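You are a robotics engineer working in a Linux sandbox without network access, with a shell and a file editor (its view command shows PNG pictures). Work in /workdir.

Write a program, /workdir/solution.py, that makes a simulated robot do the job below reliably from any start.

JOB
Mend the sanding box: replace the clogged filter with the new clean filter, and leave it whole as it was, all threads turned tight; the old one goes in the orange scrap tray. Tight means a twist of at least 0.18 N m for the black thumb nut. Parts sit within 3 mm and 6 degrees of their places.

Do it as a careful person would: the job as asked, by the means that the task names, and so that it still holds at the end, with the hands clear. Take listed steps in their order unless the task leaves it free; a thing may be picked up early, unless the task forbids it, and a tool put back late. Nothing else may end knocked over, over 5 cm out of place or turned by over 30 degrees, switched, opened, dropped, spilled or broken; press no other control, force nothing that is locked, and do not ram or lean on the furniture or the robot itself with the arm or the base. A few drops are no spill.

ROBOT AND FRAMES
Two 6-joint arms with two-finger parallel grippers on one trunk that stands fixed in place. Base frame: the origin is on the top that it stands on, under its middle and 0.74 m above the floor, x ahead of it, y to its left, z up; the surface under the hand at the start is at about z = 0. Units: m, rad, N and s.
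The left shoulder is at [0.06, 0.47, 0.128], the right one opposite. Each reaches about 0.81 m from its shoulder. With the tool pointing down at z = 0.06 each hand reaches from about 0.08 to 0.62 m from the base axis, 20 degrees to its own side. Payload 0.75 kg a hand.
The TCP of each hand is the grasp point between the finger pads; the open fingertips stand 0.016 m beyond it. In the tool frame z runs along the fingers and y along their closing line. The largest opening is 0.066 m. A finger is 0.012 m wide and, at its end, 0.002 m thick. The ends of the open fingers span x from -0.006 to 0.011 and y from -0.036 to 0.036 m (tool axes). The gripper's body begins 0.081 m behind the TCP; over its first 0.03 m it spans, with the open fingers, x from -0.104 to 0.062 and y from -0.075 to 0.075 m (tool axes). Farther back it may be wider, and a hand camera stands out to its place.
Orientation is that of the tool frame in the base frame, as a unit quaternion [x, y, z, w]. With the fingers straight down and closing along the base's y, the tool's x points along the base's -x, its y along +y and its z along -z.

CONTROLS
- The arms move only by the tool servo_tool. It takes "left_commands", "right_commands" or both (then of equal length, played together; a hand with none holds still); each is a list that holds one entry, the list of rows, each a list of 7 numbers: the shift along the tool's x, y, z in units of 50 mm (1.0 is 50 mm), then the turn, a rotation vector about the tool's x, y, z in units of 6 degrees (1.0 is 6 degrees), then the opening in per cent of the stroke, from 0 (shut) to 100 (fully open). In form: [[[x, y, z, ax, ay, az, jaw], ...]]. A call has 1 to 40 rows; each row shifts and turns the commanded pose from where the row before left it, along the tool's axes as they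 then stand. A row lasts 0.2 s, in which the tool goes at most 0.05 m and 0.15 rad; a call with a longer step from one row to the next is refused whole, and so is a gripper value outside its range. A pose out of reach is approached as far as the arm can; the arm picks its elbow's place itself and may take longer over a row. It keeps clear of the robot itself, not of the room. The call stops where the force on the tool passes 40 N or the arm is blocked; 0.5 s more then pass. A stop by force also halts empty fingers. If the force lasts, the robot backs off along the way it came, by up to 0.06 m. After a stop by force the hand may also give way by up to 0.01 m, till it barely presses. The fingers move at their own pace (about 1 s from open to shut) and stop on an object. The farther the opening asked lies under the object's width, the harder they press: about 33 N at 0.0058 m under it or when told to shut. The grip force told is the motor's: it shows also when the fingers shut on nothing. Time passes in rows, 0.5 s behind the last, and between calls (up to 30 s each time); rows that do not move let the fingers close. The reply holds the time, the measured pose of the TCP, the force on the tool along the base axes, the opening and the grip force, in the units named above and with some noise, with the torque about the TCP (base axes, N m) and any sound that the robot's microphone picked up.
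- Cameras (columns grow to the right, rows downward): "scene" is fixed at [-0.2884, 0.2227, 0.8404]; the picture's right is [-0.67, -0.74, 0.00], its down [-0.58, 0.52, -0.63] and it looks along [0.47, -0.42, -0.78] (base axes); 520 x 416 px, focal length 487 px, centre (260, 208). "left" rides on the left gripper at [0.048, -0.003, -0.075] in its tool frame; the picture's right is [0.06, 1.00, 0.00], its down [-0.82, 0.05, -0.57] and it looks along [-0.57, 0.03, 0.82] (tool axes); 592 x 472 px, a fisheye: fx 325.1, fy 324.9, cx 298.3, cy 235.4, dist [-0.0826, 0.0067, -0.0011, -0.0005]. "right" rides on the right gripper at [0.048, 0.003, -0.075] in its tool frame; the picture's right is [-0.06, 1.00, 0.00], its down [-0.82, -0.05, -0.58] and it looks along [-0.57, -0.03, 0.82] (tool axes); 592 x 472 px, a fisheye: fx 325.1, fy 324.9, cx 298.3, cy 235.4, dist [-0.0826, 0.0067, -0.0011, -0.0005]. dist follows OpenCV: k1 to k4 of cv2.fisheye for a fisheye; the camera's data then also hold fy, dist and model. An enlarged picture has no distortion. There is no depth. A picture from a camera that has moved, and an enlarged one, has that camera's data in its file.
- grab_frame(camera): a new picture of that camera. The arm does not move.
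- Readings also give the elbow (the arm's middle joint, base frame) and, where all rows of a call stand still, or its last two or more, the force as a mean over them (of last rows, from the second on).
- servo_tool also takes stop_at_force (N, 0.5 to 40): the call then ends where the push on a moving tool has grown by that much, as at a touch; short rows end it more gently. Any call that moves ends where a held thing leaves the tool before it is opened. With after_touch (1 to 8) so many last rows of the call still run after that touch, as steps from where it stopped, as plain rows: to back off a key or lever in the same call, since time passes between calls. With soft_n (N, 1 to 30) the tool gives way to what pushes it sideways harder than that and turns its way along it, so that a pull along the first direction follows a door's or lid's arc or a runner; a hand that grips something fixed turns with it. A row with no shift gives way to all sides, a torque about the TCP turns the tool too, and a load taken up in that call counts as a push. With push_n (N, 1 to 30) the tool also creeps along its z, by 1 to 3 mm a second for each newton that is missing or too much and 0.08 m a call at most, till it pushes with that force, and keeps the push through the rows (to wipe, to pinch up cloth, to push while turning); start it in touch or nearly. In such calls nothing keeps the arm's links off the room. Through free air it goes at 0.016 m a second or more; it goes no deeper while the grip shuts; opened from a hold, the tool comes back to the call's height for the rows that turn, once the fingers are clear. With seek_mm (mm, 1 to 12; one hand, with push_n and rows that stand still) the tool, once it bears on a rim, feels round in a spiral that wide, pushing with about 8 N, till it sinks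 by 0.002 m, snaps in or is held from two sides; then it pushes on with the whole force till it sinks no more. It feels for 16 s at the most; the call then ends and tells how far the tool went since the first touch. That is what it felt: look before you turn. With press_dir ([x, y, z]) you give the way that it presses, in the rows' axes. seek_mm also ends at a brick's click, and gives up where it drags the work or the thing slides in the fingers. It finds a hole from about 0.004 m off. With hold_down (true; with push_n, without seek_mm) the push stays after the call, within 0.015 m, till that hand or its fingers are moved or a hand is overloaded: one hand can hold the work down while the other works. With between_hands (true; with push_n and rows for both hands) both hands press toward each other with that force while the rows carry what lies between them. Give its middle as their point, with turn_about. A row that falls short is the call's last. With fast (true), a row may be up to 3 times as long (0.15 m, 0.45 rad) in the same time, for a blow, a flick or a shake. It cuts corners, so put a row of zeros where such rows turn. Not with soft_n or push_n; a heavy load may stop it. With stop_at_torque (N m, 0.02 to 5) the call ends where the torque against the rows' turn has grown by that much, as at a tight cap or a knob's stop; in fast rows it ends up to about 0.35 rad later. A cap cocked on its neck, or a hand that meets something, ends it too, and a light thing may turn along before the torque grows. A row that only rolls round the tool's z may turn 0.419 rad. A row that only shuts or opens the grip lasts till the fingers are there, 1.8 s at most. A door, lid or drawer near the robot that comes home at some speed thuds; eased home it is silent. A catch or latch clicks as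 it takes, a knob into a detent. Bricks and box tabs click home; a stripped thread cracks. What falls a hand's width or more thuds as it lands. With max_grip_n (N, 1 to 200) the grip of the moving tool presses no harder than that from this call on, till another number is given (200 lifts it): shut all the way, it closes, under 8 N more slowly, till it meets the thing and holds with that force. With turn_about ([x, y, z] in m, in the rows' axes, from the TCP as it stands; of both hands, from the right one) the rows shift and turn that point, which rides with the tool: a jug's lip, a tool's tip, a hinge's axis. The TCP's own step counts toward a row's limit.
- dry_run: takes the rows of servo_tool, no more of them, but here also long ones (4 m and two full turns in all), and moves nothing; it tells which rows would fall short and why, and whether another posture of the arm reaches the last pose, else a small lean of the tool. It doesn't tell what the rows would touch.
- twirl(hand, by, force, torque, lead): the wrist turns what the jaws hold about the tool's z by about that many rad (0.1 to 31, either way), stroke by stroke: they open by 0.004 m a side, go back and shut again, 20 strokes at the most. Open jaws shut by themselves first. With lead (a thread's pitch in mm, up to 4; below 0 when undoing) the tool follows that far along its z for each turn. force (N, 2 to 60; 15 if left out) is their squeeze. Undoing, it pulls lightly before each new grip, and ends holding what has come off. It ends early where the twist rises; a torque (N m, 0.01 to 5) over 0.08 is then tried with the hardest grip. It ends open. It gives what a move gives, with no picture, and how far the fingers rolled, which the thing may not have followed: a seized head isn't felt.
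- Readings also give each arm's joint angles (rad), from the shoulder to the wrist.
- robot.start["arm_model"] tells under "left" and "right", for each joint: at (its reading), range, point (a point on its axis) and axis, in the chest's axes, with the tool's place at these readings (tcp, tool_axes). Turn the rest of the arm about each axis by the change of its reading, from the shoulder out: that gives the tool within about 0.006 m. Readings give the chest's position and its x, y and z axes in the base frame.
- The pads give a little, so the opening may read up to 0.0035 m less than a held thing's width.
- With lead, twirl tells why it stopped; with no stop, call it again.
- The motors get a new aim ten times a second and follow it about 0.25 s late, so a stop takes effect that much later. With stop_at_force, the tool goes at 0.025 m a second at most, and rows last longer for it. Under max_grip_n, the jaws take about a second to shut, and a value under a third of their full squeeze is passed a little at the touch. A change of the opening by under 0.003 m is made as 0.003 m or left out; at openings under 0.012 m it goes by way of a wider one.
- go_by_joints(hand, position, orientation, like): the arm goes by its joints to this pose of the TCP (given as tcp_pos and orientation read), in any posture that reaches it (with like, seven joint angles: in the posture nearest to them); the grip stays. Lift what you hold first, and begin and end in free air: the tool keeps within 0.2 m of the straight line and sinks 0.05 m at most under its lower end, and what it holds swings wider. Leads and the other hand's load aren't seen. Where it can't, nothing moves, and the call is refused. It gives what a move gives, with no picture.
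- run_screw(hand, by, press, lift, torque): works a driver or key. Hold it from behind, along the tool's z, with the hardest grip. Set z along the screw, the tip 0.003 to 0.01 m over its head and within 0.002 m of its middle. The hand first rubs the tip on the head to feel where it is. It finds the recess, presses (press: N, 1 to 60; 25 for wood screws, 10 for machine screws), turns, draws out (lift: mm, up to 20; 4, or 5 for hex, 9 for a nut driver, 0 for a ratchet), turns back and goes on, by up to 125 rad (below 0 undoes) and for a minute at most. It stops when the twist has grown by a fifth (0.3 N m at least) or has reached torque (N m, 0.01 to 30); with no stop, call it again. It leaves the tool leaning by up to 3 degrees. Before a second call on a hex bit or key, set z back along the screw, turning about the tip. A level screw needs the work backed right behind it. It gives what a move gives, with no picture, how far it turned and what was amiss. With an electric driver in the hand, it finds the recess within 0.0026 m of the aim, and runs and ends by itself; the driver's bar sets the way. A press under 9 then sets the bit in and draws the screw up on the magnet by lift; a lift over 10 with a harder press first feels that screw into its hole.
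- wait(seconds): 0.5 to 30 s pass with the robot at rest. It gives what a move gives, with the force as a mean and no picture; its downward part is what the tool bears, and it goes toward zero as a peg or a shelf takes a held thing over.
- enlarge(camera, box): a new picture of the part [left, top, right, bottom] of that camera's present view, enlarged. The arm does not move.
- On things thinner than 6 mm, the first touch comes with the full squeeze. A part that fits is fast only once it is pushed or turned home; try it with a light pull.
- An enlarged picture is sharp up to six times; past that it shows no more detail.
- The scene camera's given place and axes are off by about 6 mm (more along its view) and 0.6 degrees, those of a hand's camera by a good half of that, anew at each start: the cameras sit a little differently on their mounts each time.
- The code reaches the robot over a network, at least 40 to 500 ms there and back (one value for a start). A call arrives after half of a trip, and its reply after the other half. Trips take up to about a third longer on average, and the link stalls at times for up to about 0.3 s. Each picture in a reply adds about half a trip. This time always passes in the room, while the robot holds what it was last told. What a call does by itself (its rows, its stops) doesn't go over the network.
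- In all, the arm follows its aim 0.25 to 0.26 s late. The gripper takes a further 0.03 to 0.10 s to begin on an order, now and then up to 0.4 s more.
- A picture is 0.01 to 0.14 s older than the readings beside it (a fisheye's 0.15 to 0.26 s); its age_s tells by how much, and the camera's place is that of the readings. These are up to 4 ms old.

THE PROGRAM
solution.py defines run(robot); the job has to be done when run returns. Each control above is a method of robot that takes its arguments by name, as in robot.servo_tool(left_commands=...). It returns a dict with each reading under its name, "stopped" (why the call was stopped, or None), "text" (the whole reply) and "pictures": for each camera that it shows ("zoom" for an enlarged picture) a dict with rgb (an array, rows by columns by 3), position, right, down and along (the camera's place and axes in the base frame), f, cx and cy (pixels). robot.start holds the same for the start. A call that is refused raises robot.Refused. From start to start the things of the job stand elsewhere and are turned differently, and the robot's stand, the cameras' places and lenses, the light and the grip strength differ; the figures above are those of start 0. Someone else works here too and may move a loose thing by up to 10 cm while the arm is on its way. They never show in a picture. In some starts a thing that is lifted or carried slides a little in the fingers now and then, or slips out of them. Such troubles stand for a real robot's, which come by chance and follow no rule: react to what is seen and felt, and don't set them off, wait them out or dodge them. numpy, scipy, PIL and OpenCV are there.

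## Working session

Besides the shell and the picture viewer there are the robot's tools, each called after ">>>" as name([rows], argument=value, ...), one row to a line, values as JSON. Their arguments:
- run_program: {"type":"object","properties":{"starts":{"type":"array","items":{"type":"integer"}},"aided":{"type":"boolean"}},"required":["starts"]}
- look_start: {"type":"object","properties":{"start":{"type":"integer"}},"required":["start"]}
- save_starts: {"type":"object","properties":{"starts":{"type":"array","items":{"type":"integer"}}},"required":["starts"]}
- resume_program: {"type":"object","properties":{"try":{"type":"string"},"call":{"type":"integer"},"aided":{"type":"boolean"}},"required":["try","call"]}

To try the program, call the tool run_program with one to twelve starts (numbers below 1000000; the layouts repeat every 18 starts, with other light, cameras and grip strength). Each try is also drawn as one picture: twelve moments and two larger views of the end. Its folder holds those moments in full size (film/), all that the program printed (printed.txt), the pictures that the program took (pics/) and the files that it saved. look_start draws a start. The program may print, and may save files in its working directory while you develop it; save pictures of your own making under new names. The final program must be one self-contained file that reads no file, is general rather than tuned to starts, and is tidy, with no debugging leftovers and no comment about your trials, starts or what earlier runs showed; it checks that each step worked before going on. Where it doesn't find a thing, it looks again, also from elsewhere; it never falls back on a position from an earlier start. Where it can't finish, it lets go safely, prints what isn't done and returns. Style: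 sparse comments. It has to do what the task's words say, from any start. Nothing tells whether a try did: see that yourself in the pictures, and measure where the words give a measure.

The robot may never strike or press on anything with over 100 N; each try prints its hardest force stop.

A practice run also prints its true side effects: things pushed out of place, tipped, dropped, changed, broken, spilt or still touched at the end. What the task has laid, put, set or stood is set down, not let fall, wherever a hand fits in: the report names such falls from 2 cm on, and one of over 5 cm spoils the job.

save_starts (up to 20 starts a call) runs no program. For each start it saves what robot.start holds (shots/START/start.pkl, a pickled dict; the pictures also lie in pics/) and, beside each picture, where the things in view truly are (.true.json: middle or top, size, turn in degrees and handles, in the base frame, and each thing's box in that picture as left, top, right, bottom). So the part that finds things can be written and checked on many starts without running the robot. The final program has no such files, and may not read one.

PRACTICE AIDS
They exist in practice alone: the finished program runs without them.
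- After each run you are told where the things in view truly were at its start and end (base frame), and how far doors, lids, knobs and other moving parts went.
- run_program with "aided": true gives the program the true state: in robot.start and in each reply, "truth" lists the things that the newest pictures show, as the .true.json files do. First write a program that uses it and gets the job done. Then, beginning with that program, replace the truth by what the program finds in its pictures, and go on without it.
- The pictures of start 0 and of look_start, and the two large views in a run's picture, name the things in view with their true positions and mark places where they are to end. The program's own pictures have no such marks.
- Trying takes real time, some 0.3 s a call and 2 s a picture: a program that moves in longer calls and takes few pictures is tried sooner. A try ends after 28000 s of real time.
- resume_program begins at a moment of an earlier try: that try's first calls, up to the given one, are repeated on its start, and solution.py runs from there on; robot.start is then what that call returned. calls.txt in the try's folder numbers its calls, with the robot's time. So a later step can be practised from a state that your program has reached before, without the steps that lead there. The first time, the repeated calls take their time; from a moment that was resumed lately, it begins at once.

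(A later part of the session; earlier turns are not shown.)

```bash
cd /workdir && cat src/a_geom.py src/b_vision.py
```

```text
"""Replaces the filter of the sanding box.

Each hand camera is calibrated on its own fingers. Edge models of the parts, fitted to its pictures, give
the tool's true pose, and the arm is then brought to its aim joint by joint, through the joints' friction.
"""
from contextlib import suppress
from itertools import combinations

import cv2
import numpy as np
from scipy.spatial.transform import Rotation

MM = 1e-3
DEG = np.pi / 180


class Trouble(Exception):
    """The job cannot go on."""


class Mishap(Trouble):
    """A step went wrong and may be tried again."""


# ---------------------------------------------------------------- poses

def pose(R=None, p=(0, 0, 0)):
    T = np.eye(4)
    if R is not None:
        T[:3, :3] = R
    T[:3, 3] = p
    return T


def squared(T):
    return pose(Rotation.from_matrix(T[:3, :3]).as_matrix(), T[:3, 3])


def shift(x=0.0, y=0.0, z=0.0):
    return pose(p=(x, y, z))


def inv(T):
    return pose(T[:3, :3].T, -T[:3, :3].T @ T[:3, 3])


def apply(T, P):
    return np.asarray(P) @ T[:3, :3].T + T[:3, 3]


def turn(v):
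    return Rotation.from_rotvec(v).as_matrix()


def turn_of(R):
    return Rotation.from_matrix(R).as_rotvec()


def from_vector(v):
    return pose(turn(v[3:]), v[:3])


def to_vector(T):
    return np.r_[T[:3, 3], turn_of(T[:3, :3])]


def gap(A, B):
    """Shift and turn from A to B, both in the base axes."""
    return np.r_[B[:3, 3] - A[:3, 3], turn_of(B[:3, :3] @ A[:3, :3].T)]


def moved(T, d):
    return pose(turn(d[3:]) @ T[:3, :3], T[:3, 3] + d[:3])


def level(p, yaw):
    return pose(turn([0, 0, yaw]), p)


def downward(p, yaw):
    """A tool pose with the fingers straight down and the camera looking along yaw."""
    return pose(turn([0, 0, yaw]) @ np.diag([-1.0, 1, -1]), p)


def yaw_of(T):
    return np.arctan2(T[1, 0] - T[0, 1], T[0, 0] + T[1, 1])


def heading(tool):
    return np.arctan2(-tool[1, 0], -tool[0, 0])


def tilt_of(T):
    return np.arccos(min(1.0, abs(T[2, 2])))


def wrap(a, period=2 * np.pi):
    return (a + period / 2) % period - period / 2


norm = np.linalg.norm


# ---------------------------------------------------------------- pictures and edge fitting

class View:
    def __init__(self, picture):
        self.rgb = picture['rgb']
        self.h, self.w = self.rgb.shape[:2]
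        self.f = np.array([picture['f'], picture.get('fy', picture['f'])])
        self.c = np.array([picture['cx'], picture['cy']], float)
        self.dist = picture['dist'] if picture.get('model') == 'fisheye' else None
        axes = np.array([picture['right'], picture['down'], picture['along']]).T
        self.camera = squared(pose(axes, picture['position']))
        self.smooth = cv2.GaussianBlur(self.rgb.astype(np.float32), (0, 0), 0.7)
        self.free = np.zeros((self.h, self.w), np.uint8)
        self.free[4:-4, 4:-4] = 1
        if self.dist is not None:
            rows, cols = np.ogrid[:self.h, :self.w]
            self.free[np.hypot(cols - self.c[0], rows - self.c[1]) > 305] = 0

    def bend(self, t):
        k, s = self.dist, t * t
        return 1 + s * (k[0] + s * (k[1] + s * (k[2] + s * k[3])))

    def project(self, P):
        if self.dist is None:
            return P[..., :2] / np.maximum(P[..., 2:], MM) * self.f + self.c
        r = np.hypot(P[..., 0], P[..., 1]) + 1e-9
        t = np.minimum(np.arctan2(r, P[..., 2]), 1.5)
        return P[..., :2] * (t * self.bend(t) / r)[..., None] * self.f + self.c

    def sample(self, uv, image=None):
        uv = uv.astype(np.float32)
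        return cv2.remap(self.smooth if image is None else image, uv[..., 0], uv[..., 1], cv2.INTER_LINEAR,
                         borderMode=cv2.BORDER_REPLICATE)

    def shows(self, uv):
        ij = np.clip(uv, 0, [self.w - 1, self.h - 1]).astype(int)
        return self.free[ij[..., 1], ij[..., 0]] > 0

    def rectified(self, plane, half, res):
        """A plane as a picture whose columns run along its x and rows along its y."""
        steps = np.arange(-round(half / res), round(half / res) + 1) * res
        X, Y = np.meshgrid(steps, steps)
        uv = self.project(apply(inv(self.camera) @ plane, np.stack([X, Y, 0 * X], -1)))
        return self.sample(uv), self.shows(uv)


class Shape:
    """Edge samples (place, direction, inner side, 1 if brighter inside, -1 if darker, 0 if unknown) and blocks."""

    def __init__(self, edges, blocks=()):
        self.edges = np.vstack(edges)
        self.blocks = np.array(blocks).reshape(-1, 2, 3)

    def __add__(self, other):
        return Shape([self.edges, other.edges], np.vstack([self.blocks, other.blocks]))

    def shifted(self, *by):
        edges = self.edges.copy()
        edges[:, :3] += by
        return Shape([edges], self.blocks + by)

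    def unsigned(self):
        return Shape([np.c_[self.edges[:, :9], np.zeros(len(self.edges))]], self.blocks)


def line(a, b, inward, sign=0, step=3.0, trim=1.5):
    a, b = np.array(a, float), np.array(b, float)
    length = norm(b - a)
    d = (b - a) / length
    along = np.linspace(trim, length - trim, max(2, round(length / step)))
    return np.array([[*((a + t * d) * MM), *d, *inward, sign] for t in along])


def rectangle(x, y, z, sign=0, step=3.0, trim=2.0):
    return np.vstack([line((-x, s * y, z), (x, s * y, z), (0, -s, 0), sign, step, trim) for s in (1, -1)]
                     + [line((s * x, -y, z), (s * x, y, z), (-s, 0, 0), sign, step, trim) for s in (1, -1)])


def circle(centre, radius, sign, count):
    a = (np.arange(count) + 0.5) * 2 * np.pi / count
    u = np.c_[np.cos(a), np.sin(a), 0 * a]
    return np.c_[(np.array(centre) + radius * u) * MM, -u[:, 1], u[:, 0], 0 * a, -u, np.full(count, sign)]


def block(x0, x1, y0, y1, z0, z1):
    return np.array([[x0, y0, z0], [x1, y1, z1]]) * MM


def hidden(P, eye, blocks, margin):
    if len(blocks) == 0:
        return np.zeros(len(P), bool)
    d = eye - P
    d = np.where(np.abs(d) < 1e-9, 1e-9, d)[:, None]
    a, b = (blocks[:, 0] - margin - P[:, None]) / d, (blocks[:, 1] + margin - P[:, None]) / d
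    enter, leave = np.minimum(a, b).max(2), np.maximum(a, b).min(2)
    return ((leave > np.maximum(enter, 0) + 0.004) & (enter < 1)).any(1)


def visible_edges(view, shape, T, others):
    """The samples in sight with the shape at T in the camera's frame, their pixels and their inward normals."""
    E = shape.edges
    P = apply(T, E[:, :3])
    uv = view.project(P)
    ok = view.shows(uv) & (P[:, 2] > 0.01) & ~hidden(E[:, :3], inv(T)[:3, 3], shape.blocks, -0.2 * MM)
    for other, U in others:
        ok &= ~hidden(apply(inv(U), P), inv(U)[:3, 3], other.blocks, 1.5 * MM)
    E, P, uv = E[ok], P[ok], uv[ok]
    t = view.project(P + E[:, 3:6] @ T[:3, :3].T * 1e-4) - uv
    n = np.c_[-t[:, 1], t[:, 0]] / (norm(t, axis=1)[:, None] + 1e-12)
    inner = view.project(P + E[:, 6:9] @ T[:3, :3].T * 1e-4) - uv
    return E, P, uv, n * np.where((n * inner).sum(1) < 0, -1, 1)[:, None]


def nearest_edges(view, uv, n, sign, reach):
    s = np.arange(-reach - 1, reach + 1.01, 0.5)
    across = uv[:, None] + n[:, None] * s[None, :, None]
    along = np.c_[-n[:, 1], n[:, 0]][:, None]
    profile = sum(view.sample(across + along * k) for k in (-1.2, 0, 1.2)) / 3
    g, s = profile[:, 2:] - profile[:, :-2], s[1:-1]
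    m = np.where(sign[:, None] == 0, np.sqrt((g ** 2).mean(2)), np.maximum(g.mean(2) * sign[:, None], 0))
    peak = (m[:, 1:-1] >= m[:, :-2]) & (m[:, 1:-1] > m[:, 2:])
    k = (peak * np.sqrt(m[:, 1:-1]) * np.exp(-0.5 * (s[1:-1] / reach) ** 2)).argmax(1) + 1
    i = np.arange(len(m))
    a, b, c, found = m[i, k - 1], m[i, k], m[i, k + 1], peak[i, k - 1]
    return s[k] + 0.25 * (a - c) / np.minimum(a - 2 * b + c, -1e-6) * found, b * found


class Fit:
    def __init__(self, T, share=0.0, count=0):
        self.T, self.share, self.count = T, share, count
        self.merit = share * share * count


def fit(view, shape, prior, sigma, reaches=(10, 8, 6, 4, 3, 2, 2), start=None, pivot=None, others=(), contrast=6.0):
    """Fits a shape's pose in the camera's frame; sigma is the prior's spread along and about the pivot's axes."""
    pivot = prior if pivot is None else pivot
    back, sigma = inv(pivot), np.asarray(sigma, float)
    T = prior if start is None else start
    for reach in reaches:
        E, P, uv, n = visible_edges(view, shape, T, others)
        if len(E) < 10:
            return Fit(T)
        off, strength = nearest_edges(view, uv, n, E[:, 9], reach)
        trust = strength ** 2 / (strength ** 2 + contrast ** 2)
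        g = np.stack([((view.project(P + d * 1e-5) - uv) * n).sum(1) / 1e-5 for d in pivot[:3, :3].T], 1)
        J = np.c_[g, np.cross(apply(back, P), g)]
        x, dx = to_vector(back @ T @ inv(prior) @ pivot), np.zeros(6)
        for width in (reach / 2, reach / 3, reach / 5):
            w = trust / (1 + ((off - J @ dx) / width) ** 2) ** 1.5 / max(1, reach / 2) ** 2
            dx = np.linalg.solve(J.T @ (J * w[:, None]) + np.diag(sigma ** -2), J.T @ (w * off) - x / sigma ** 2)
        T = pivot @ from_vector(dx) @ back @ T
    agree = trust * np.exp(-(off - J @ dx) ** 2)
    view.marks = (uv, agree)  #dev
    return Fit(squared(T), agree.mean(), len(E))


def candidates(view, shape, planes, radius, yaws, count=8, res=1.25 * MM):
    """Poses in the planes, within radius of their origins, at which the shape's top edges match the picture best."""
    E = shape.edges[(np.abs(shape.edges[:, 2]) < 4 * MM) & (np.abs(shape.edges[:, 5]) < 0.1)]
    half = round(norm(E[:, :2], axis=1).max() / res) + 1
    stencils = []
    for yaw in yaws:
        R = turn([0, 0, yaw])[:2, :2]
        ij, n = np.round(E[:, :2] @ R.T / res).astype(int) + half, E[:, 6:8] @ R.T
        doubled = np.c_[n[:, 0] ** 2 - n[:, 1] ** 2, 2 * n[:, 0] * n[:, 1]]
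        stencil = np.zeros((2 * half + 1, 2 * half + 1, 4), np.float32)
        np.add.at(stencil, (ij[:, 1], ij[:, 0]), np.c_[n * E[:, 9:], doubled * (E[:, 9:] == 0)])
        stencils.append(stencil)
    peaks = []
    for plane in planes:
        image, shown = view.rectified(plane, radius + half * res, res)
        gx, gy = (cv2.Sobel(image, cv2.CV_32F, *d) / 8 for d in ((1, 0), (0, 1)))
        lx, ly = gx.mean(2), gy.mean(2)
        size, power = np.hypot(lx, ly) + 5, (gx ** 2 + gy ** 2).mean(2) + 16
        field = np.dstack([lx / size, ly / size, (gx ** 2 - gy ** 2).mean(2) / power, 2 * (gx * gy).mean(2) / power])
        field = cv2.GaussianBlur((field * shown[..., None]).astype(np.float32), (0, 0), 1.0)
        for yaw, stencil in zip(yaws, stencils):
            score = cv2.matchTemplate(field, stencil, cv2.TM_CCORR)
            rows, cols = np.nonzero(score >= cv2.dilate(score, np.ones((7, 7), np.uint8)))
            for k in np.argsort(-score[rows, cols])[:4]:
                xy = (np.array([cols[k], rows[k]]) - score.shape[0] // 2) * res
                peaks.append((score[rows[k], cols[k]], plane, xy, yaw))
    best = []
    for _, plane, xy, yaw in sorted(peaks, key=lambda peak: -peak[0]):
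        T = plane @ level((*xy, 0), yaw)
        if all(norm(T[:3, 3] - U[:3, 3]) > 6 * MM or abs(T[:3, 0] @ U[:3, 0]) < np.cos(8 * DEG) for U in best):
            best.append(T)
            if len(best) == count:
                break
    return best


def search(view, shape, plane, radius, yaws, heights=(0.0,), lean=0.06, **options):
    sigma = [0.01, 0.01, 0.01 if len(heights) > 1 else 0.002, lean, lean, 0.1 if len(yaws) > 1 else 0.002]
    fits = [fit(view, shape, inv(view.camera) @ T, sigma, (8, 6, 6, 4, 4, 3, 2, 2), **options)
            for T in candidates(view, shape, [plane @ shift(z=z) for z in heights], radius, yaws)]
    return [f for f in fits if f.count > 0.4 * len(shape.edges)
            and abs((inv(plane) @ view.camera @ f.T)[2, 3]) < 18 * MM]


def search_leaning(view, shape, centre, radius, **options):
    """Like search, for a thing that has come to lean on something."""
    planes = []
    for tilt in np.arange(15, 76, 15) * DEG:
        depth = radius * np.sin(tilt) + 0.04 * np.cos(tilt)
        for yaw in np.arange(0, 360, 8) * DEG:
            plane = level(centre, yaw) @ pose(turn([0, tilt, 0]))
            eye = (inv(plane) @ view.camera)[:3, 3]
            planes += [plane @ shift(z=z) for z in np.arange(-depth, depth, 0.02) if eye[2] - z > 0.4 * norm(eye)]
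    sigma = [0.015, 0.015, 0.015, 0.2, 0.2, 0.1]
    fits = [fit(view, shape, inv(view.camera) @ T, sigma, (10, 8, 6, 6, 4, 4, 3, 2, 2), **options)
            for T in candidates(view, shape, planes, radius, (0, np.pi / 2), 30, 2.5 * MM)]
    return [f for f in fits if f.count > 0.4 * len(shape.edges) and abs((view.camera @ f.T)[2, 3] - centre[2]) < 0.065]


def best_of(fits):
    return max(fits, key=lambda f: f.merit, default=Fit(None))
```

```bash
cd /workdir && cat src/c_shapes.py src/d_arm.py
```

```text
# ---------------------------------------------------------------- the parts, in mm

BOX_HEIGHT = 74 * MM
POCKET = 21.5 * MM  # from the top of the box down to the frame of a seated filter
STUD_X, STUD_HEIGHT = 78 * MM, 17.5 * MM
NUT_HEIGHT = 15 * MM
PLATE = 3 * MM
MAT = 10 * MM
PITCH, THREAD = 1 * MM, 6 * MM  # of a stud, and the length over which a nut engages it


def grille_shape():
    """Origin: the middle of the plate's upper face."""
    edges = []
    slats = 12.25 * np.arange(-4, 5)
    for s in (1, -1):
        edges += [line((-64, y + 3 * s, 0), (64, y + 3 * s, 0), (0, -s, 0), 1, 6, 3) for y in slats]
        edges += [line((64 * s, y + 3, 0), (64 * s, y + 9.25, 0), (s, 0, 0), 1, 2) for y in slats[:-1]]
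        edges += [line((92 * s, -52, 0), (92 * s, 52, 0), (-s, 0, 0))]
        edges += [line((64 * s, 52 * t, 0), (92 * s, 52 * t, 0), (0, -t, 0), 0, 4) for t in (1, -1)]
        edges += [circle((78 * s, 0, 0), 3.7, 0, 12), line((20 * s, -3, 17.5), (20 * s, 3, 17.5), (-s, 0, 0), 0, 1),
                  line((-20, 3 * s, 17.5), (20, 3 * s, 17.5), (0, -s, 0), 0, 4)]
    blocks = [block(-64, 64, y - 3, y + 3, -3, 0) for y in slats]
    return Shape(edges, blocks + [block(64, 92, -52, 52, -3, 0), block(-92, -64, -52, 52, -3, 0),
                                  block(-20, 20, -3, 3, 0, 17.5)])


def nut_shape():
    """Origin: the middle of the upper face."""
    return Shape([circle((0, 0, 0), 13.6, 0, 48), circle((0, 0, 0), 3.3, -1, 24), circle((0, 0, -11.4), 13.7, -1, 48)],
                 [block(-a, a, -b, b, -11.4, 0) for a, b in ((13, 5), (5, 13), (10, 10))])


def filter_shape():
    """Origin: the middle of the frame's upper face."""
    edges = [rectangle(59, 34.9, 0, 1)]
    for s in (1, -1):
        edges += [line((-56, 32 * s, 0), (56, 32 * s, 0), (0, s, 0), 1),
                  line((-56, 4 * s, 0), (56, 4 * s, 0), (0, -s, 0), 1),
                  line((-15, 4 * s, 18), (15, 4 * s, 18), (0, -s, 0), 1)]
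        edges += [line((56.1 * s, 4 * t, 0), (56.1 * s, 32 * t, 0), (s, 0, 0), 1) for t in (1, -1)]
    return Shape(edges, [block(-59, 59, -35, 35, -20.5, 0), block(-16, 16, -4, 4, 0, 18)])


def stud_shape():
    """Origin: the middle of the tip."""
    return Shape([circle((0, 0, 0), 1.95, 1, 12)])


def box_shape():
    """Origin: the middle of the upper face."""
    walls = [block(60, 94, -56, 56, -74, -2), block(-94, -60, -56, 56, -74, -2),
             block(-94, 94, 36, 56, -74, -2), block(-94, 94, -56, -36, -74, -2)]
    body = Shape([rectangle(94, 56, 0), rectangle(62.5, 38.7, 0, -1, 4)], walls)
    return body + STUD.shifted(STUD_X, 0, STUD_HEIGHT) + STUD.shifted(-STUD_X, 0, STUD_HEIGHT)


def tray_shape():
    """Origin: the middle of the rim's upper face."""
    return Shape([rectangle(85, 60, 0, 0, 4, 12), rectangle(82, 57, 0, 0, 4, 10)])


def finger_shape(opening):
    """The outline that the hand's camera sees, in the tool's frame."""
    edges, y = [], opening / 2 / MM - 0.1
    for s in (1, -1):
        edges += [line((8.68, s * y, 16), (-1.13, s * y, 16), (0, s, 0), -1, 2, 2),
                  line((-1.13, s * y, 16), (-19.35, s * (y + 5.1), -34), (0, s, 0), -1, 1.8, 2),
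                  line((8.68, s * (y + 2.14), 16), (14.66, s * (y + 15.25), -14), (0, 0, -1), -1, 1.4)]
    return Shape(edges)


FINGER_HULLS = ([(8.7, 0, 16), (-1.1, 0, 16), (8.7, 2.1, 16), (-32, 8.6, -68), (19, 24, -34), (19, 5, -34)],
                [(21, 5, -30), (21, 45, -30), (-32, 8.6, -68), (-32, 60, -68), (21, 5, -68), (21, 70, -68)])
STUD = stud_shape()
GRILLE, NUT, FILTER, BOX, TRAY = grille_shape(), nut_shape(), filter_shape(), box_shape(), tray_shape()


# ---------------------------------------------------------------- an arm and its camera

JOINTS = [0, 1, 3, 4, 5, 6]
FRICTION = np.array([1.5, 17, 6.5, 2.5, 2.5, 2.0]) * 1e-3  # rad by which each joint trails its command
STROKE = 0.066


class Arm:
    def __init__(self, robot, name):
        self.robot, self.name, self.side = robot, name, 1 if name == 'left' else -1
        model = robot.start['arm_model'][name]
        chest = pose(np.array(robot.start['chest axes']).T, robot.start['chest position'])
        self.home = np.array(model['at'])[JOINTS]
        self.limits = np.array(model['range'])[JOINTS]
        self.points = apply(chest, np.array(model['point'])[JOINTS])
        axes = np.array(model['axis'])[JOINTS] @ chest[:3, :3].T
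        self.axes = axes / norm(axes, axis=1)[:, None]
        self.home_tool = squared(chest @ pose(np.array(model['tool_axes']).T, model['tcp']))
        self.shoulder = self.points[1]
        along = np.array([-0.5736, 0.0342 * self.side, 0.8184])
        right = np.array([0.0598 * self.side, 0.9982, 0])
        axes = np.array([right, np.cross(along, right), along]).T
        self.given_mount = self.mount = squared(pose(axes, [0.048, -0.003 * self.side, -0.0745]))
        self.error = np.zeros(6)  # from the tool as it is read to the tool as it truly stands
        self.lead = np.zeros(6)  # of the joints' commands over their readings
        self.jaw = STROKE
        self.load = self.held = None  # the part in the fingers and its pose in the tool's frame
        self.take(robot.start)

    def forward(self, q):
        T, columns = np.eye(4), []
        for axis, point, angle in zip(self.axes, self.points, q - self.home):
            columns.append((T[:3, :3] @ axis, apply(T, point)))
            R = turn(axis * angle)
            T = T @ pose(R, point - R @ point)
        T = T @ self.home_tool
        return T, np.array([np.r_[np.cross(a, T[:3, 3] - p), a] for a, p in columns]).T

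    def solve(self, target, q):
        for _ in range(40):
            T, J = self.forward(q)
            miss = gap(T, target)
            if np.abs(miss).max() < 1e-6:
                break
            step = np.linalg.solve(J.T @ J + 1e-5 * np.eye(6), J.T @ miss)
            q = q + step * min(1, 0.3 / np.abs(step).max())
        return q

    def take(self, reply):
        self.reply = reply
        get = lambda key: reply[f'{self.name}_{key}']
        self.read = pose(Rotation.from_quat(get('orientation')).as_matrix(), get('tcp_pos'))
        self.q = self.solve(self.read, np.array(get('joint angles'))[JOINTS])
        self.opening, self.force, self.twist = get('opening'), np.array(get('wrist_force')), get('moment')[2]

    @property
    def tool(self):
        return moved(self.read, self.error)

    def rows(self, path, pace):
        rows = []
        for A, B in zip(path, path[1:]):
            d, r = B[:3, 3] - A[:3, 3], turn_of(A[:3, :3].T @ B[:3, :3])
            count = int(max(1, np.ceil(norm(d) / pace), np.ceil(norm(r) / min(0.14, 8 * pace))))
            for i in range(count):
                R = A[:3, :3] @ turn(r * i / count)
                rows.append([*(R.T @ d / count / 0.05), *(r / count / (6 * DEG))])
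        return rows

    def send(self, rows, **options):
        before = self.q
        jaw = float(np.clip(100 * self.jaw / STROKE, 0, 100))
        rows = [[float(v) for v in row] + [jaw] for row in rows]
        for i in range(0, len(rows), 40):
            self.take(self.robot.servo_tool(**{self.name + '_commands': [rows[i:i + 40]]}, **options))
            if self.reply['stopped']:
                note(self.name, 'stopped', self.reply['stopped'])  #dev
                break
        if self.load and self.opening < 0.6 * self.load.width:
            part, self.load, self.lead = self.load, None, np.zeros(6)
            part.place, part.fallen = self.tool @ self.held, True
            raise Mishap(f'the {part.name} slipped out of the fingers')
        return self.q - before

    def wrist(self, target):
        """The roll joint's angle at a pose with the fingers down."""
        x, y = target[:2, 3] - self.shoulder[:2]
        return self.side * wrap(heading(target) - np.arctan2(y, x))

    def joints(self, target):
        aim = moved(target, -self.error)
        x, y = aim[:2, 3] - self.shoulder[:2]
        return self.solve(aim, np.r_[-self.side * np.arctan2(y, x), self.q[1:5], self.wrist(aim)])

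    def step(self, target, pace=0.02, free=True, **options):
        """One move towards a true tool pose, each joint's command leading by its friction."""
        aim = self.joints(target)
        way = aim - self.q
        moving = np.abs(way) > 0.6e-3
        lead = np.where(moving, np.sign(way) * FRICTION, np.clip(self.lead, -0.7 * FRICTION, 0.7 * FRICTION))
        lead = np.where(moving & (self.lead * np.sign(way) > FRICTION) & free, self.lead, lead)
        path = [self.forward(q)[0] for q in (self.q + self.lead, self.q + lead, aim + lead)]
        if abs(way[5]) > 1.5:
            middle = self.forward((self.q + aim) / 2 + lead)[0]
            path.insert(2, pose(middle[:3, :3], (path[1][:3, 3] + path[2][:3, 3]) / 2))
        elif norm(gap(path[1], path[2])[:3]) < 0.004:
            del path[1]
        went = self.send(self.rows(path, pace), **options)
        joints_log(self, way, went, lead, free)  #dev
        self.lead = lead + way - went
        if self.reply['stopped']:
            self.lead = np.zeros(6)
            raise Mishap(f'the {self.name} hand was stopped')
        if free:
            self.lead = np.where(moving & (went * np.sign(way) > 1e-3), np.sign(way) * FRICTION, self.lead)
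            self.lead = np.clip(self.lead, -FRICTION - 0.004, FRICTION + 0.004)
        trace(self, 'step', target)  #dev

    def off(self, target):
        d = gap(self.tool, target)
        return norm(d[:2]), abs(d[2]), norm(d[3:])

    def settle(self, target, across=0.5 * MM, height=1.2 * MM, angle=0.5 * DEG, tries=10, pace=0.02):
        for _ in range(tries):
            if all(np.less(self.off(target), (across, height, angle))):
                return True
            self.step(target, pace)
        return all(np.less(self.off(target), (across, height, angle)))

    def grip(self, opening, **options):
        self.jaw = opening
        self.lead = self.lead - self.send([[0] * 6], **options)

    def roll(self, angle, pace=0.415, **options):
        """Rolls the wrist; a positive angle drives a right-hand thread in."""
        count = int(abs(angle) / pace) + 1
        went = self.send([[0, 0, 0, 0, 0, angle / count / (6 * DEG)]] * count, **options)
        self.lead = self.lead - went
        self.lead[5] -= self.side * angle
        if self.reply['stopped']:
            self.lead = np.zeros(6)
        return -self.side * went[5]

    def picture(self):
        view = View(self.robot.grab_frame(camera=self.name)['pictures'][self.name])
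        view.read = view.camera @ inv(self.given_mount)
        view.camera = moved(view.read, self.error) @ self.mount
        keep(self, view)  #dev
        return view

    def look(self):
        view = self.picture()
        fingers = np.zeros_like(view.free)
        t = np.linspace(0, 1, 6)[:, None]
        for s in (1, -1):
            for hull in FINGER_HULLS:
                P = apply(inv(self.mount), (np.array(hull) * MM + [0, self.opening / 2, 0]) * [1, s, 1])
                for corners in combinations(P, 3):
                    rim = np.vstack([a + (b - a) * t for a, b in zip(corners, corners[1:] + corners[:1])])
                    cv2.fillPoly(fingers, [np.round(view.project(rim)).astype(np.int32)], 1)
        view.free[cv2.dilate(fingers, np.ones((7, 7), np.uint8)) > 0] = 0
        return view

    def calibrate(self):
        """Finds the camera's true place on the hand from the outline of the open fingers."""
        view, shape = self.picture(), finger_shape(self.opening)
        prior = inv(self.given_mount)
        sigma = [0.004, 0.004, 0.008, 0.005, 0.005, 0.005]
        starts = [shift(x, y, z) @ prior for x in (-0.004, 0, 0.004) for y in (-0.004, 0, 0.004)
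                  for z in (-0.008, 0, 0.008)]
        best = best_of(fit(view, shape, prior, sigma, (14, 10, 6, 4, 2, 2), start, np.eye(4)) for start in starts)
        note(self.name, 'mount', best.share, best.count, to_vector(prior @ inv(best.T)) * UNITS)  #dev
        if best.share > 0.85:
            self.mount = inv(best.T)
        return best.share > 0.85

    def learn(self, view, found, yaw=None):
        """Takes the hand's true lean from the fit of a level thing, and its turn too if the thing's is known."""
        seen = view.camera @ found.T
        change = level((0, 0, 0), yaw_of(seen) if yaw is None else yaw)[:3, :3] @ seen[:3, :3].T
        self.error[3:] = turn_of(change @ turn(self.error[3:]))
        view.camera = moved(view.read, self.error) @ self.mount
```

```bash
cd /workdir && sed -n 1,330p src/e_job.py
```

```text
# ---------------------------------------------------------------- finding and handling parts

CARRY = 0.16  # height of the TCP at which a part in the hand clears the box
TAB = (3.8 * MM, 0, 22 * MM)  # where the TCP stands when the pads hold a tab by its middle
CONTACT = 5.5  # N of upward force that friction alone doesn't give
FLOORS = np.array([5, 42, 60, 88]) * MM  # table or mat, bottom of the pocket, filter, top of the box
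ELBOW_ROOM = 0.23  # a raised hand any nearer to the shoulder swings the elbow far out behind
LEANING = 14 * DEG  # a part that is tilted more is first laid flat
FARTHEST = 0.42  # x beyond which the leaflet stands, with its pictures of the parts
LOOKOUTS = [(0.2, 0.29), (0.16, 0.22), (0.29, 0.4), (0.27, 0.18), (0.16, 0.1), (0.27, 0.02), (0.16, -0.04),
            (0.32, 0.5)]
NUDGES = np.array([(0, 0, 0), (3, 0, 0), (-3, 0, 0), (0, 3, 0), (0, -3, 0), (0, 6, 0), (0, -6, 0), (0, 0, 4),
                   (0, 0, -4)]) * MM
FINE = np.arange(-4, 5, 2) * MM


class Part:
    def __init__(self, name, shape, height, width=0.0, grasp=(0, 0, 0), spots=()):
        self.name, self.shape = name, shape
        self.height = height  # of its origin over its foot
        self.width = width  # opening at which the fingers hold it
        self.grasp = downward(grasp, 0)
        self.spots = list(spots)  # where it may be parked: x and y from the box, and the height of the floor
        self.round = shape is NUT
        self.contrast = 3.0 if self.round else 6.0
        self.place = self.twin = None
        self.fallen = False
        self.loose, self.raised = False, 0.0  # of a nut: off its stud, or so far above its seat


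def facing(arm, place):
    """The place, or the same turned end for end: x points up a slope, or else where it asks less of the wrist."""
    both = place, place @ level((0, 0, 0), np.pi)
    if abs(place[2, 0]) > np.sin(LEANING):
        return max(both, key=lambda T: T[2, 0])
    return min(both, key=lambda T: abs(arm.wrist(T @ downward((0, 0, 0), 0))))


def grasp_pose(arm, part):
    """Where the tool takes a part; on a tab that leans, it goes along with half of the slope."""
    place = facing(arm, part.place)
    slope = np.arctan2(place[2, 0], place[2, 2]) * (tilt_of(place) > LEANING)
    return place @ pose(turn([0, slope / 2, 0]), (0, 0, 11 * MM)) @ shift(z=-11 * MM) @ part.grasp


def is_orange(view, tray):
    rim = view.project(apply(tray, rectangle(83.5, 58.5, 0, trim=12)[None, :, :3]))
    red, _, blue = np.median(view.sample(rim)[0], 0)
    return blue < 0.55 * red


def aloft(arm, T, height):
    """The pose raised to at least a height, and moved out from the shoulder if need be."""
    out = T[:2, 3] - arm.shoulder[:2]
    return shift(*out * max(0, ELBOW_ROOM / norm(out) - 1), max(0, height - T[2, 3])) @ T


def travel(arm, target, height=CARRY):
    """Up, across and down to a pose."""
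    here = arm.tool
    if norm(gap(here, target)[:2]) > 0.02 or norm(gap(here, target)[3:]) > 20 * DEG:
        if here[2, 3] < height - 0.01:
            arm.step(aloft(arm, here, height))
        arm.step(aloft(arm, target, height))
    if not arm.settle(target, 3 * MM, 4 * MM, 3 * DEG, tries=6):
        raise Mishap(f'the {arm.name} hand falls short of its aim')


def rest(arm):
    travel(arm, downward((0.24, 0.33 * arm.side, 0.22), 0), 0.19)


class Hands:
    """Sighting, picking and placing, by either arm."""

    box = tray = None

    def may_be(self, part, view, found):
        place, twin = view.camera @ found.T, part.twin
        if twin and twin.place is not None and norm(gap(place, twin.place)[:3]) < (0.02 if part.round else 0.05):
            return False
        return place[0, 3] < FARTHEST and (part is not self.tray or is_orange(view, found.T))

    def accept(self, arm, part, view, fits, yaw=None):
        best = best_of(f for f in fits if f.count >= 50 and self.may_be(part, view, f))
        seen(arm, part, view, best)  #dev
        if best.T is None:
            return False
        expected = part.place is not None and norm(gap(part.place, view.camera @ best.T)[:3]) < 0.012
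        if best.share < (0.38 if expected else 0.5):
            return False
        if part is self.box:
            if yaw is not None:
                off = wrap(yaw - yaw_of(view.camera @ best.T), np.pi)
                yaw = yaw_of(view.camera @ best.T) + off if abs(off) < 8 * DEG else None
            arm.learn(view, best, yaw)
        part.place = view.camera @ best.T
        return True

    def options(self, arm, part):
        return dict(contrast=part.contrast, others=[(arm.load.shape, inv(arm.mount) @ arm.held)] if arm.load else [])

    def sight(self, arm, part, radius=0.0, yaw=None):
        """Looks for a part at its place, or within a radius of it."""
        view, options = arm.look(), self.options(arm, part)
        prior = inv(view.camera) @ part.place
        sigma = [0.005] * 3 + ([0.01, 0.01, 0.002] if part.round else [0.03] * 3)
        fits = [fit(view, part.shape, prior, sigma, start=prior @ shift(*d), **options) for d in NUDGES]
        if part.round:
            fits += [fit(view, NUT, prior, sigma, (4, 3, 2, 2), prior @ shift(x, y), **options)
                     for x in FINE for y in FINE]
        if radius:
            yaws = np.array([0] if part.round else range(-12, 13, 3)) * DEG
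            fits += search(view, part.shape, part.place, radius, yaws, np.arange(-14, 15, 7) * MM,
                           0.01 if part.round else 0.06, **options)
        return self.accept(arm, part, view, fits, yaw)

    def scan(self, arm, part, last):
        """Looks for a part all over the camera's view, at each height at which it may lie."""
        view, options = arm.look(), self.options(arm, part)
        yaws = [-arm.side * np.pi / 2] if part.round else np.arange(0, 180, 4) * DEG
        fits = []
        for floor in FLOORS if part.width else FLOORS[:1]:
            plane = shift(*apply(arm.tool, (-0.06, 0, 0))[:2], floor + part.height)
            fits += search(view, part.shape, plane, 0.2, yaws, (-5 * MM, 5 * MM), 0.01 if part.round else 0.06,
                           **options)
        if last is not None and part.width and not part.round:
            fits += search_leaning(view, part.shape, (*last[:2, 3], 0.06), 0.1, **options)
        return self.accept(arm, part, view, fits)

    def overlook(self, arm, part, **options):
        place = facing(arm, part.place)
        travel(arm, aloft(arm, downward(apply(place, (-0.03, 0, 0.11)), yaw_of(place)), CARRY))
        return self.sight(arm, part, 0.12, **options)

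    def find(self, arm, part, **options):
        """Brings the hand over a part; looks about if it isn't where it was seen last."""
        if not arm.load:
            arm.jaw = STROKE
        last, spots = part.place, [(x, y * arm.side) for x, y in LOOKOUTS]
        if last is not None:
            if not part.fallen and self.overlook(arm, part, **options):
                return
            spots.insert(0, (np.clip(last[0, 3], 0.14, 0.33), last[1, 3] + 0.1 * arm.side))
        for spot in spots:
            travel(arm, aloft(arm, downward((*spot, 0), -arm.side * np.pi / 2), 0.23))
            if self.scan(arm, part, last) and self.overlook(arm, part):
                part.fallen = False
                return
        raise Trouble(f'the {part.name} is nowhere to be seen')

    def track(self, arm, part):
        if not (self.sight(arm, part) or self.sight(arm, part, 0.03)):
            raise Mishap(f'lost sight of the {part.name}')

    def approach(self, arm, part, aim, heights):
        """Comes down on aim(), a tool pose that follows from the part's place, sighting the part on the way."""
        for height in heights:
            back = shift(z=-height)
            for _ in range(5):
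                if height > 0.02:
                    travel(arm, aim() @ back)
                else:
                    arm.settle(aim() @ back, 1 * MM, 1.5 * MM, 1 * DEG, pace=0.006)
                self.track(arm, part)
                if all(np.less(arm.off(aim() @ back), (max(1.5 * MM, height / 8), 6 * MM, 3 * DEG))):
                    break
            else:
                raise Mishap(f'the hand does not come to rest over the {part.name}')

    def close_on(self, arm, part):
        arm.grip(0)
        if abs(arm.opening - part.width) > 2 * MM:
            raise Mishap(f'the fingers missed the {part.name}')

    def hold(self, arm, part):
        note(arm.name[0], 'grips', part.name, arm.opening * 1e3, to_vector(inv(facing(arm, part.place) @ part.grasp) @ arm.tool) * UNITS)  #dev
        arm.held = inv(arm.tool) @ facing(arm, part.place)
        arm.held[1, 3] = 0
        arm.load = part

    def lift(self, arm, by):
        start = arm.tool
        for height in np.linspace(0, by, int(abs(by) / 0.012) + 2)[1:]:
            arm.step(shift(z=height) @ start, 0.005)

    def pick(self, arm, part):
        if arm.load:
            return
        self.find(arm, part)
        if part.round:  # the fingers are to close along a wall of the box that stands near
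            end, side, _ = np.abs(apply(inv(self.box.place), part.place[:3, 3])) - (0.094, 0.056, 0)
            part.place = level(part.place[:3, 3], yaw_of(self.box.place) + np.pi / 2 * (max(end, 0) < side < 0.07))
        if tilt_of(grasp_pose(arm, part)) > 45 * DEG:
            raise Trouble(f'the {part.name} lies so that it cannot be gripped')
        arm.jaw = part.width + 0.018
        self.approach(arm, part, lambda: grasp_pose(arm, part), (0.045, 0.018, 0))
        self.close_on(arm, part)
        self.hold(arm, part)
        self.lift(arm, 0.045)
        if tilt_of(part.place) > LEANING:
            arm.step(aloft(arm, arm.tool, CARRY + 0.01))
            arm.step(level(apply(arm.tool, arm.held[:3, 3]), yaw_of(arm.tool @ arm.held)) @ inv(arm.held))
            self.park(arm)
            self.pick(arm, part)

    def feel(self, arm):
        """Measures how the part lies in the fingers."""
        part, view = arm.load, arm.look()
        prior = inv(arm.mount) @ arm.held
        if part.round:
            sigma, reaches = [0.003, 0.001, 0.003, 0.01, 0.03, 0.002], (4, 3, 2, 2)
            starts = [prior @ shift(x, 0, z) for x in FINE for z in np.arange(-8, 5, 2) * MM]
        else:
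            sigma, reaches = [0.003, 0.001, 0.003, 0.03, 0.06, 0.03], (10, 8, 6, 4, 3, 2, 2)
            starts = [prior @ from_vector(np.array([x, 0, z, 0, pitch, 0])) for x in FINE[::2] for z in FINE[::2]
                      for pitch in (0, -0.08, 0.08)]
        best = best_of(fit(view, part.shape, prior, sigma, reaches, T, contrast=part.contrast) for T in starts)
        note(arm.name[0], 'feels', part.name, best.share, best.count, to_vector(part.grasp @ arm.mount @ best.T) * UNITS)  #dev
        if best.share > 0.35:
            arm.held = arm.mount @ best.T

    def lower(self, arm, place, start, beyond=8 * MM):
        """Goes down in small steps till the part bears; tells how high over the place it then is."""
        target = place @ inv(arm.held)
        if gap(target, arm.tool)[2] > start + 8 * MM:
            arm.step(shift(z=start + 4 * MM) @ target, 0.005, stop_at_force=12)
        arm.settle(shift(z=start) @ target, 0.7 * MM, 2 * MM, 0.4 * DEG, pace=0.004)
        for height in np.arange(start - 1.5 * MM, -beyond - 15 * MM, -1.5 * MM):
            arm.step(shift(z=height) @ target, 0.004, free=False)
            left = gap(target, arm.tool)[2]
            if arm.force[2] > CONTACT or left < -beyond:
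                break
        if arm.force[2] <= CONTACT:
            raise Mishap(f'nothing bears the {arm.load.name}')
        note(arm.name[0], 'lowered', arm.load.name, gap(target, arm.tool) * UNITS, 'aim', height * 1e3, arm.force, truth(dict(nut='black thumb nut', grille='slatted grille').get(arm.load.name.split()[-1], arm.load.name)))  #dev
        arm.step(arm.tool, free=False)
        return left

    def release(self, arm):
        part, arm.load = arm.load, None
        part.place = arm.tool @ arm.held
        for _ in range(4):
            arm.grip(part.width + 0.014)
            if arm.opening > arm.jaw - 2 * MM:
                break
            arm.step(shift(z=2 * MM) @ arm.tool)
        return part

    def withdraw(self, arm):
        part = self.release(arm)
        self.lift(arm, 0.04)
        self.track(arm, part)

    def set_down(self, arm, place):
        place = facing(arm, place)
        travel(arm, shift(z=0.05) @ place @ inv(arm.held))
        self.feel(arm)
        if self.lower(arm, place, 12 * MM, 20 * MM) > 9 * MM:
            raise Mishap(f'something lies under the {arm.load.name}')
        self.withdraw(arm)

    def park(self, arm):
        """Sets the part down beside the box, each time at the next of its spots."""
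        part = arm.load
        x, y, floor = part.spots[0]
        part.spots = part.spots[1:] + part.spots[:1]
        spot = [*(self.box.place[:2, 3] + (x, y)), floor + part.height]
        self.set_down(arm, level(spot, np.pi / 2 if part.round else 0))


# ---------------------------------------------------------------- the job

SWING = 2.7  # how far the wrist rolls either way in a stroke
TWIST = 0.36  # N m read at the wrist: the 0.18 asked for, the joint's friction and a margin
SPIRAL = np.array([(0, 0)] + [(r * np.cos(a), r * np.sin(a)) for r, n in ((1.3, 6), (2.6, 10))
                              for a in np.arange(n) * 2 * np.pi / n]) * MM
COVERED = GRILLE.shifted(0, 0, PLATE)


class Job(Hands):
    def __init__(self, robot):
        self.robot = robot
        self.left, self.right = self.arms = Arm(robot, 'left'), Arm(robot, 'right')
        self.box = Part('box', COVERED, BOX_HEIGHT)
        self.tray = Part('tray', TRAY, 25 * MM)
        self.grille = Part('grille', GRILLE.unsigned(), PLATE, 5.3 * MM, TAB, [(0.11, 0.37, 0), (0.14, 0.48, 0)])
        self.old = Part('clogged filter', FILTER, 20.5 * MM, 7 * MM, TAB, [(0.14, 0.5, 0), (0.28, 0.45, 0)])
        self.new = Part('clean filter', FILTER, 20.5 * MM, 7 * MM, TAB, [(0.03, -0.21, MAT), (0.11, -0.37, 0)])
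        self.nuts = {arm: Part(f'{arm.name} nut', NUT, NUT_HEIGHT, 26.5 * MM, (0, 0, 7 * MM),
                               [(0.14, y * arm.side, MAT) for y in (0.06, 0.025, 0.095)]) for arm in self.arms}
        for a, b in ((self.old, self.new), tuple(self.nuts.values())):
            a.twin, b.twin = b, a
        self.yaw = None

    def on_box(self, arm, x, y, z):
        return facing(arm, self.box.place) @ shift(x, y, z)

    def on_stud(self, arm, height=0.0):
        """The place of this arm's nut, so far above its seat."""
        return self.on_box(arm, -STUD_X, 0, PLATE + NUT_HEIGHT + height)

    def prepare(self, arm):
        for y in (0.34, 0.42, 0.28):
            arm.jaw = STROKE
            arm.step(downward((0.27, 0.3 * arm.side, 0.26), 0))
            arm.step(downward((0.27, y * arm.side, 0.15), 0))
            if arm.calibrate():
                return
        raise Trouble(f'the {arm.name} camera does not show the fingers clearly')

    def spot_box(self):
        view = View(self.robot.grab_frame(camera='scene')['pictures']['scene'])
        closed = GRILLE + NUT.shifted(STUD_X, 0, NUT_HEIGHT) + NUT.shifted(-STUD_X, 0, NUT_HEIGHT)
        best = best_of(search(view, closed, shift(0.25, 0, MAT + BOX_HEIGHT + PLATE), 0.25,
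                              np.arange(0, 180, 4) * DEG, lean=0.02))
        if best.share > 0.5:
            seen = view.camera @ best.T
            note('scene', best.share, seen[:3, 3] * 1e3, yaw_of(seen) / DEG)  #dev
            self.yaw = yaw_of(seen)
            self.box.place = level((*seen[:2, 3], MAT + BOX_HEIGHT), self.yaw)

    def reach_stud(self, arm):
        nut = self.nuts[arm]
        self.find(arm, self.box, yaw=self.yaw)
        for other in self.arms:
            if not self.nuts[other].loose:
                self.nuts[other].place = self.on_stud(other)
```

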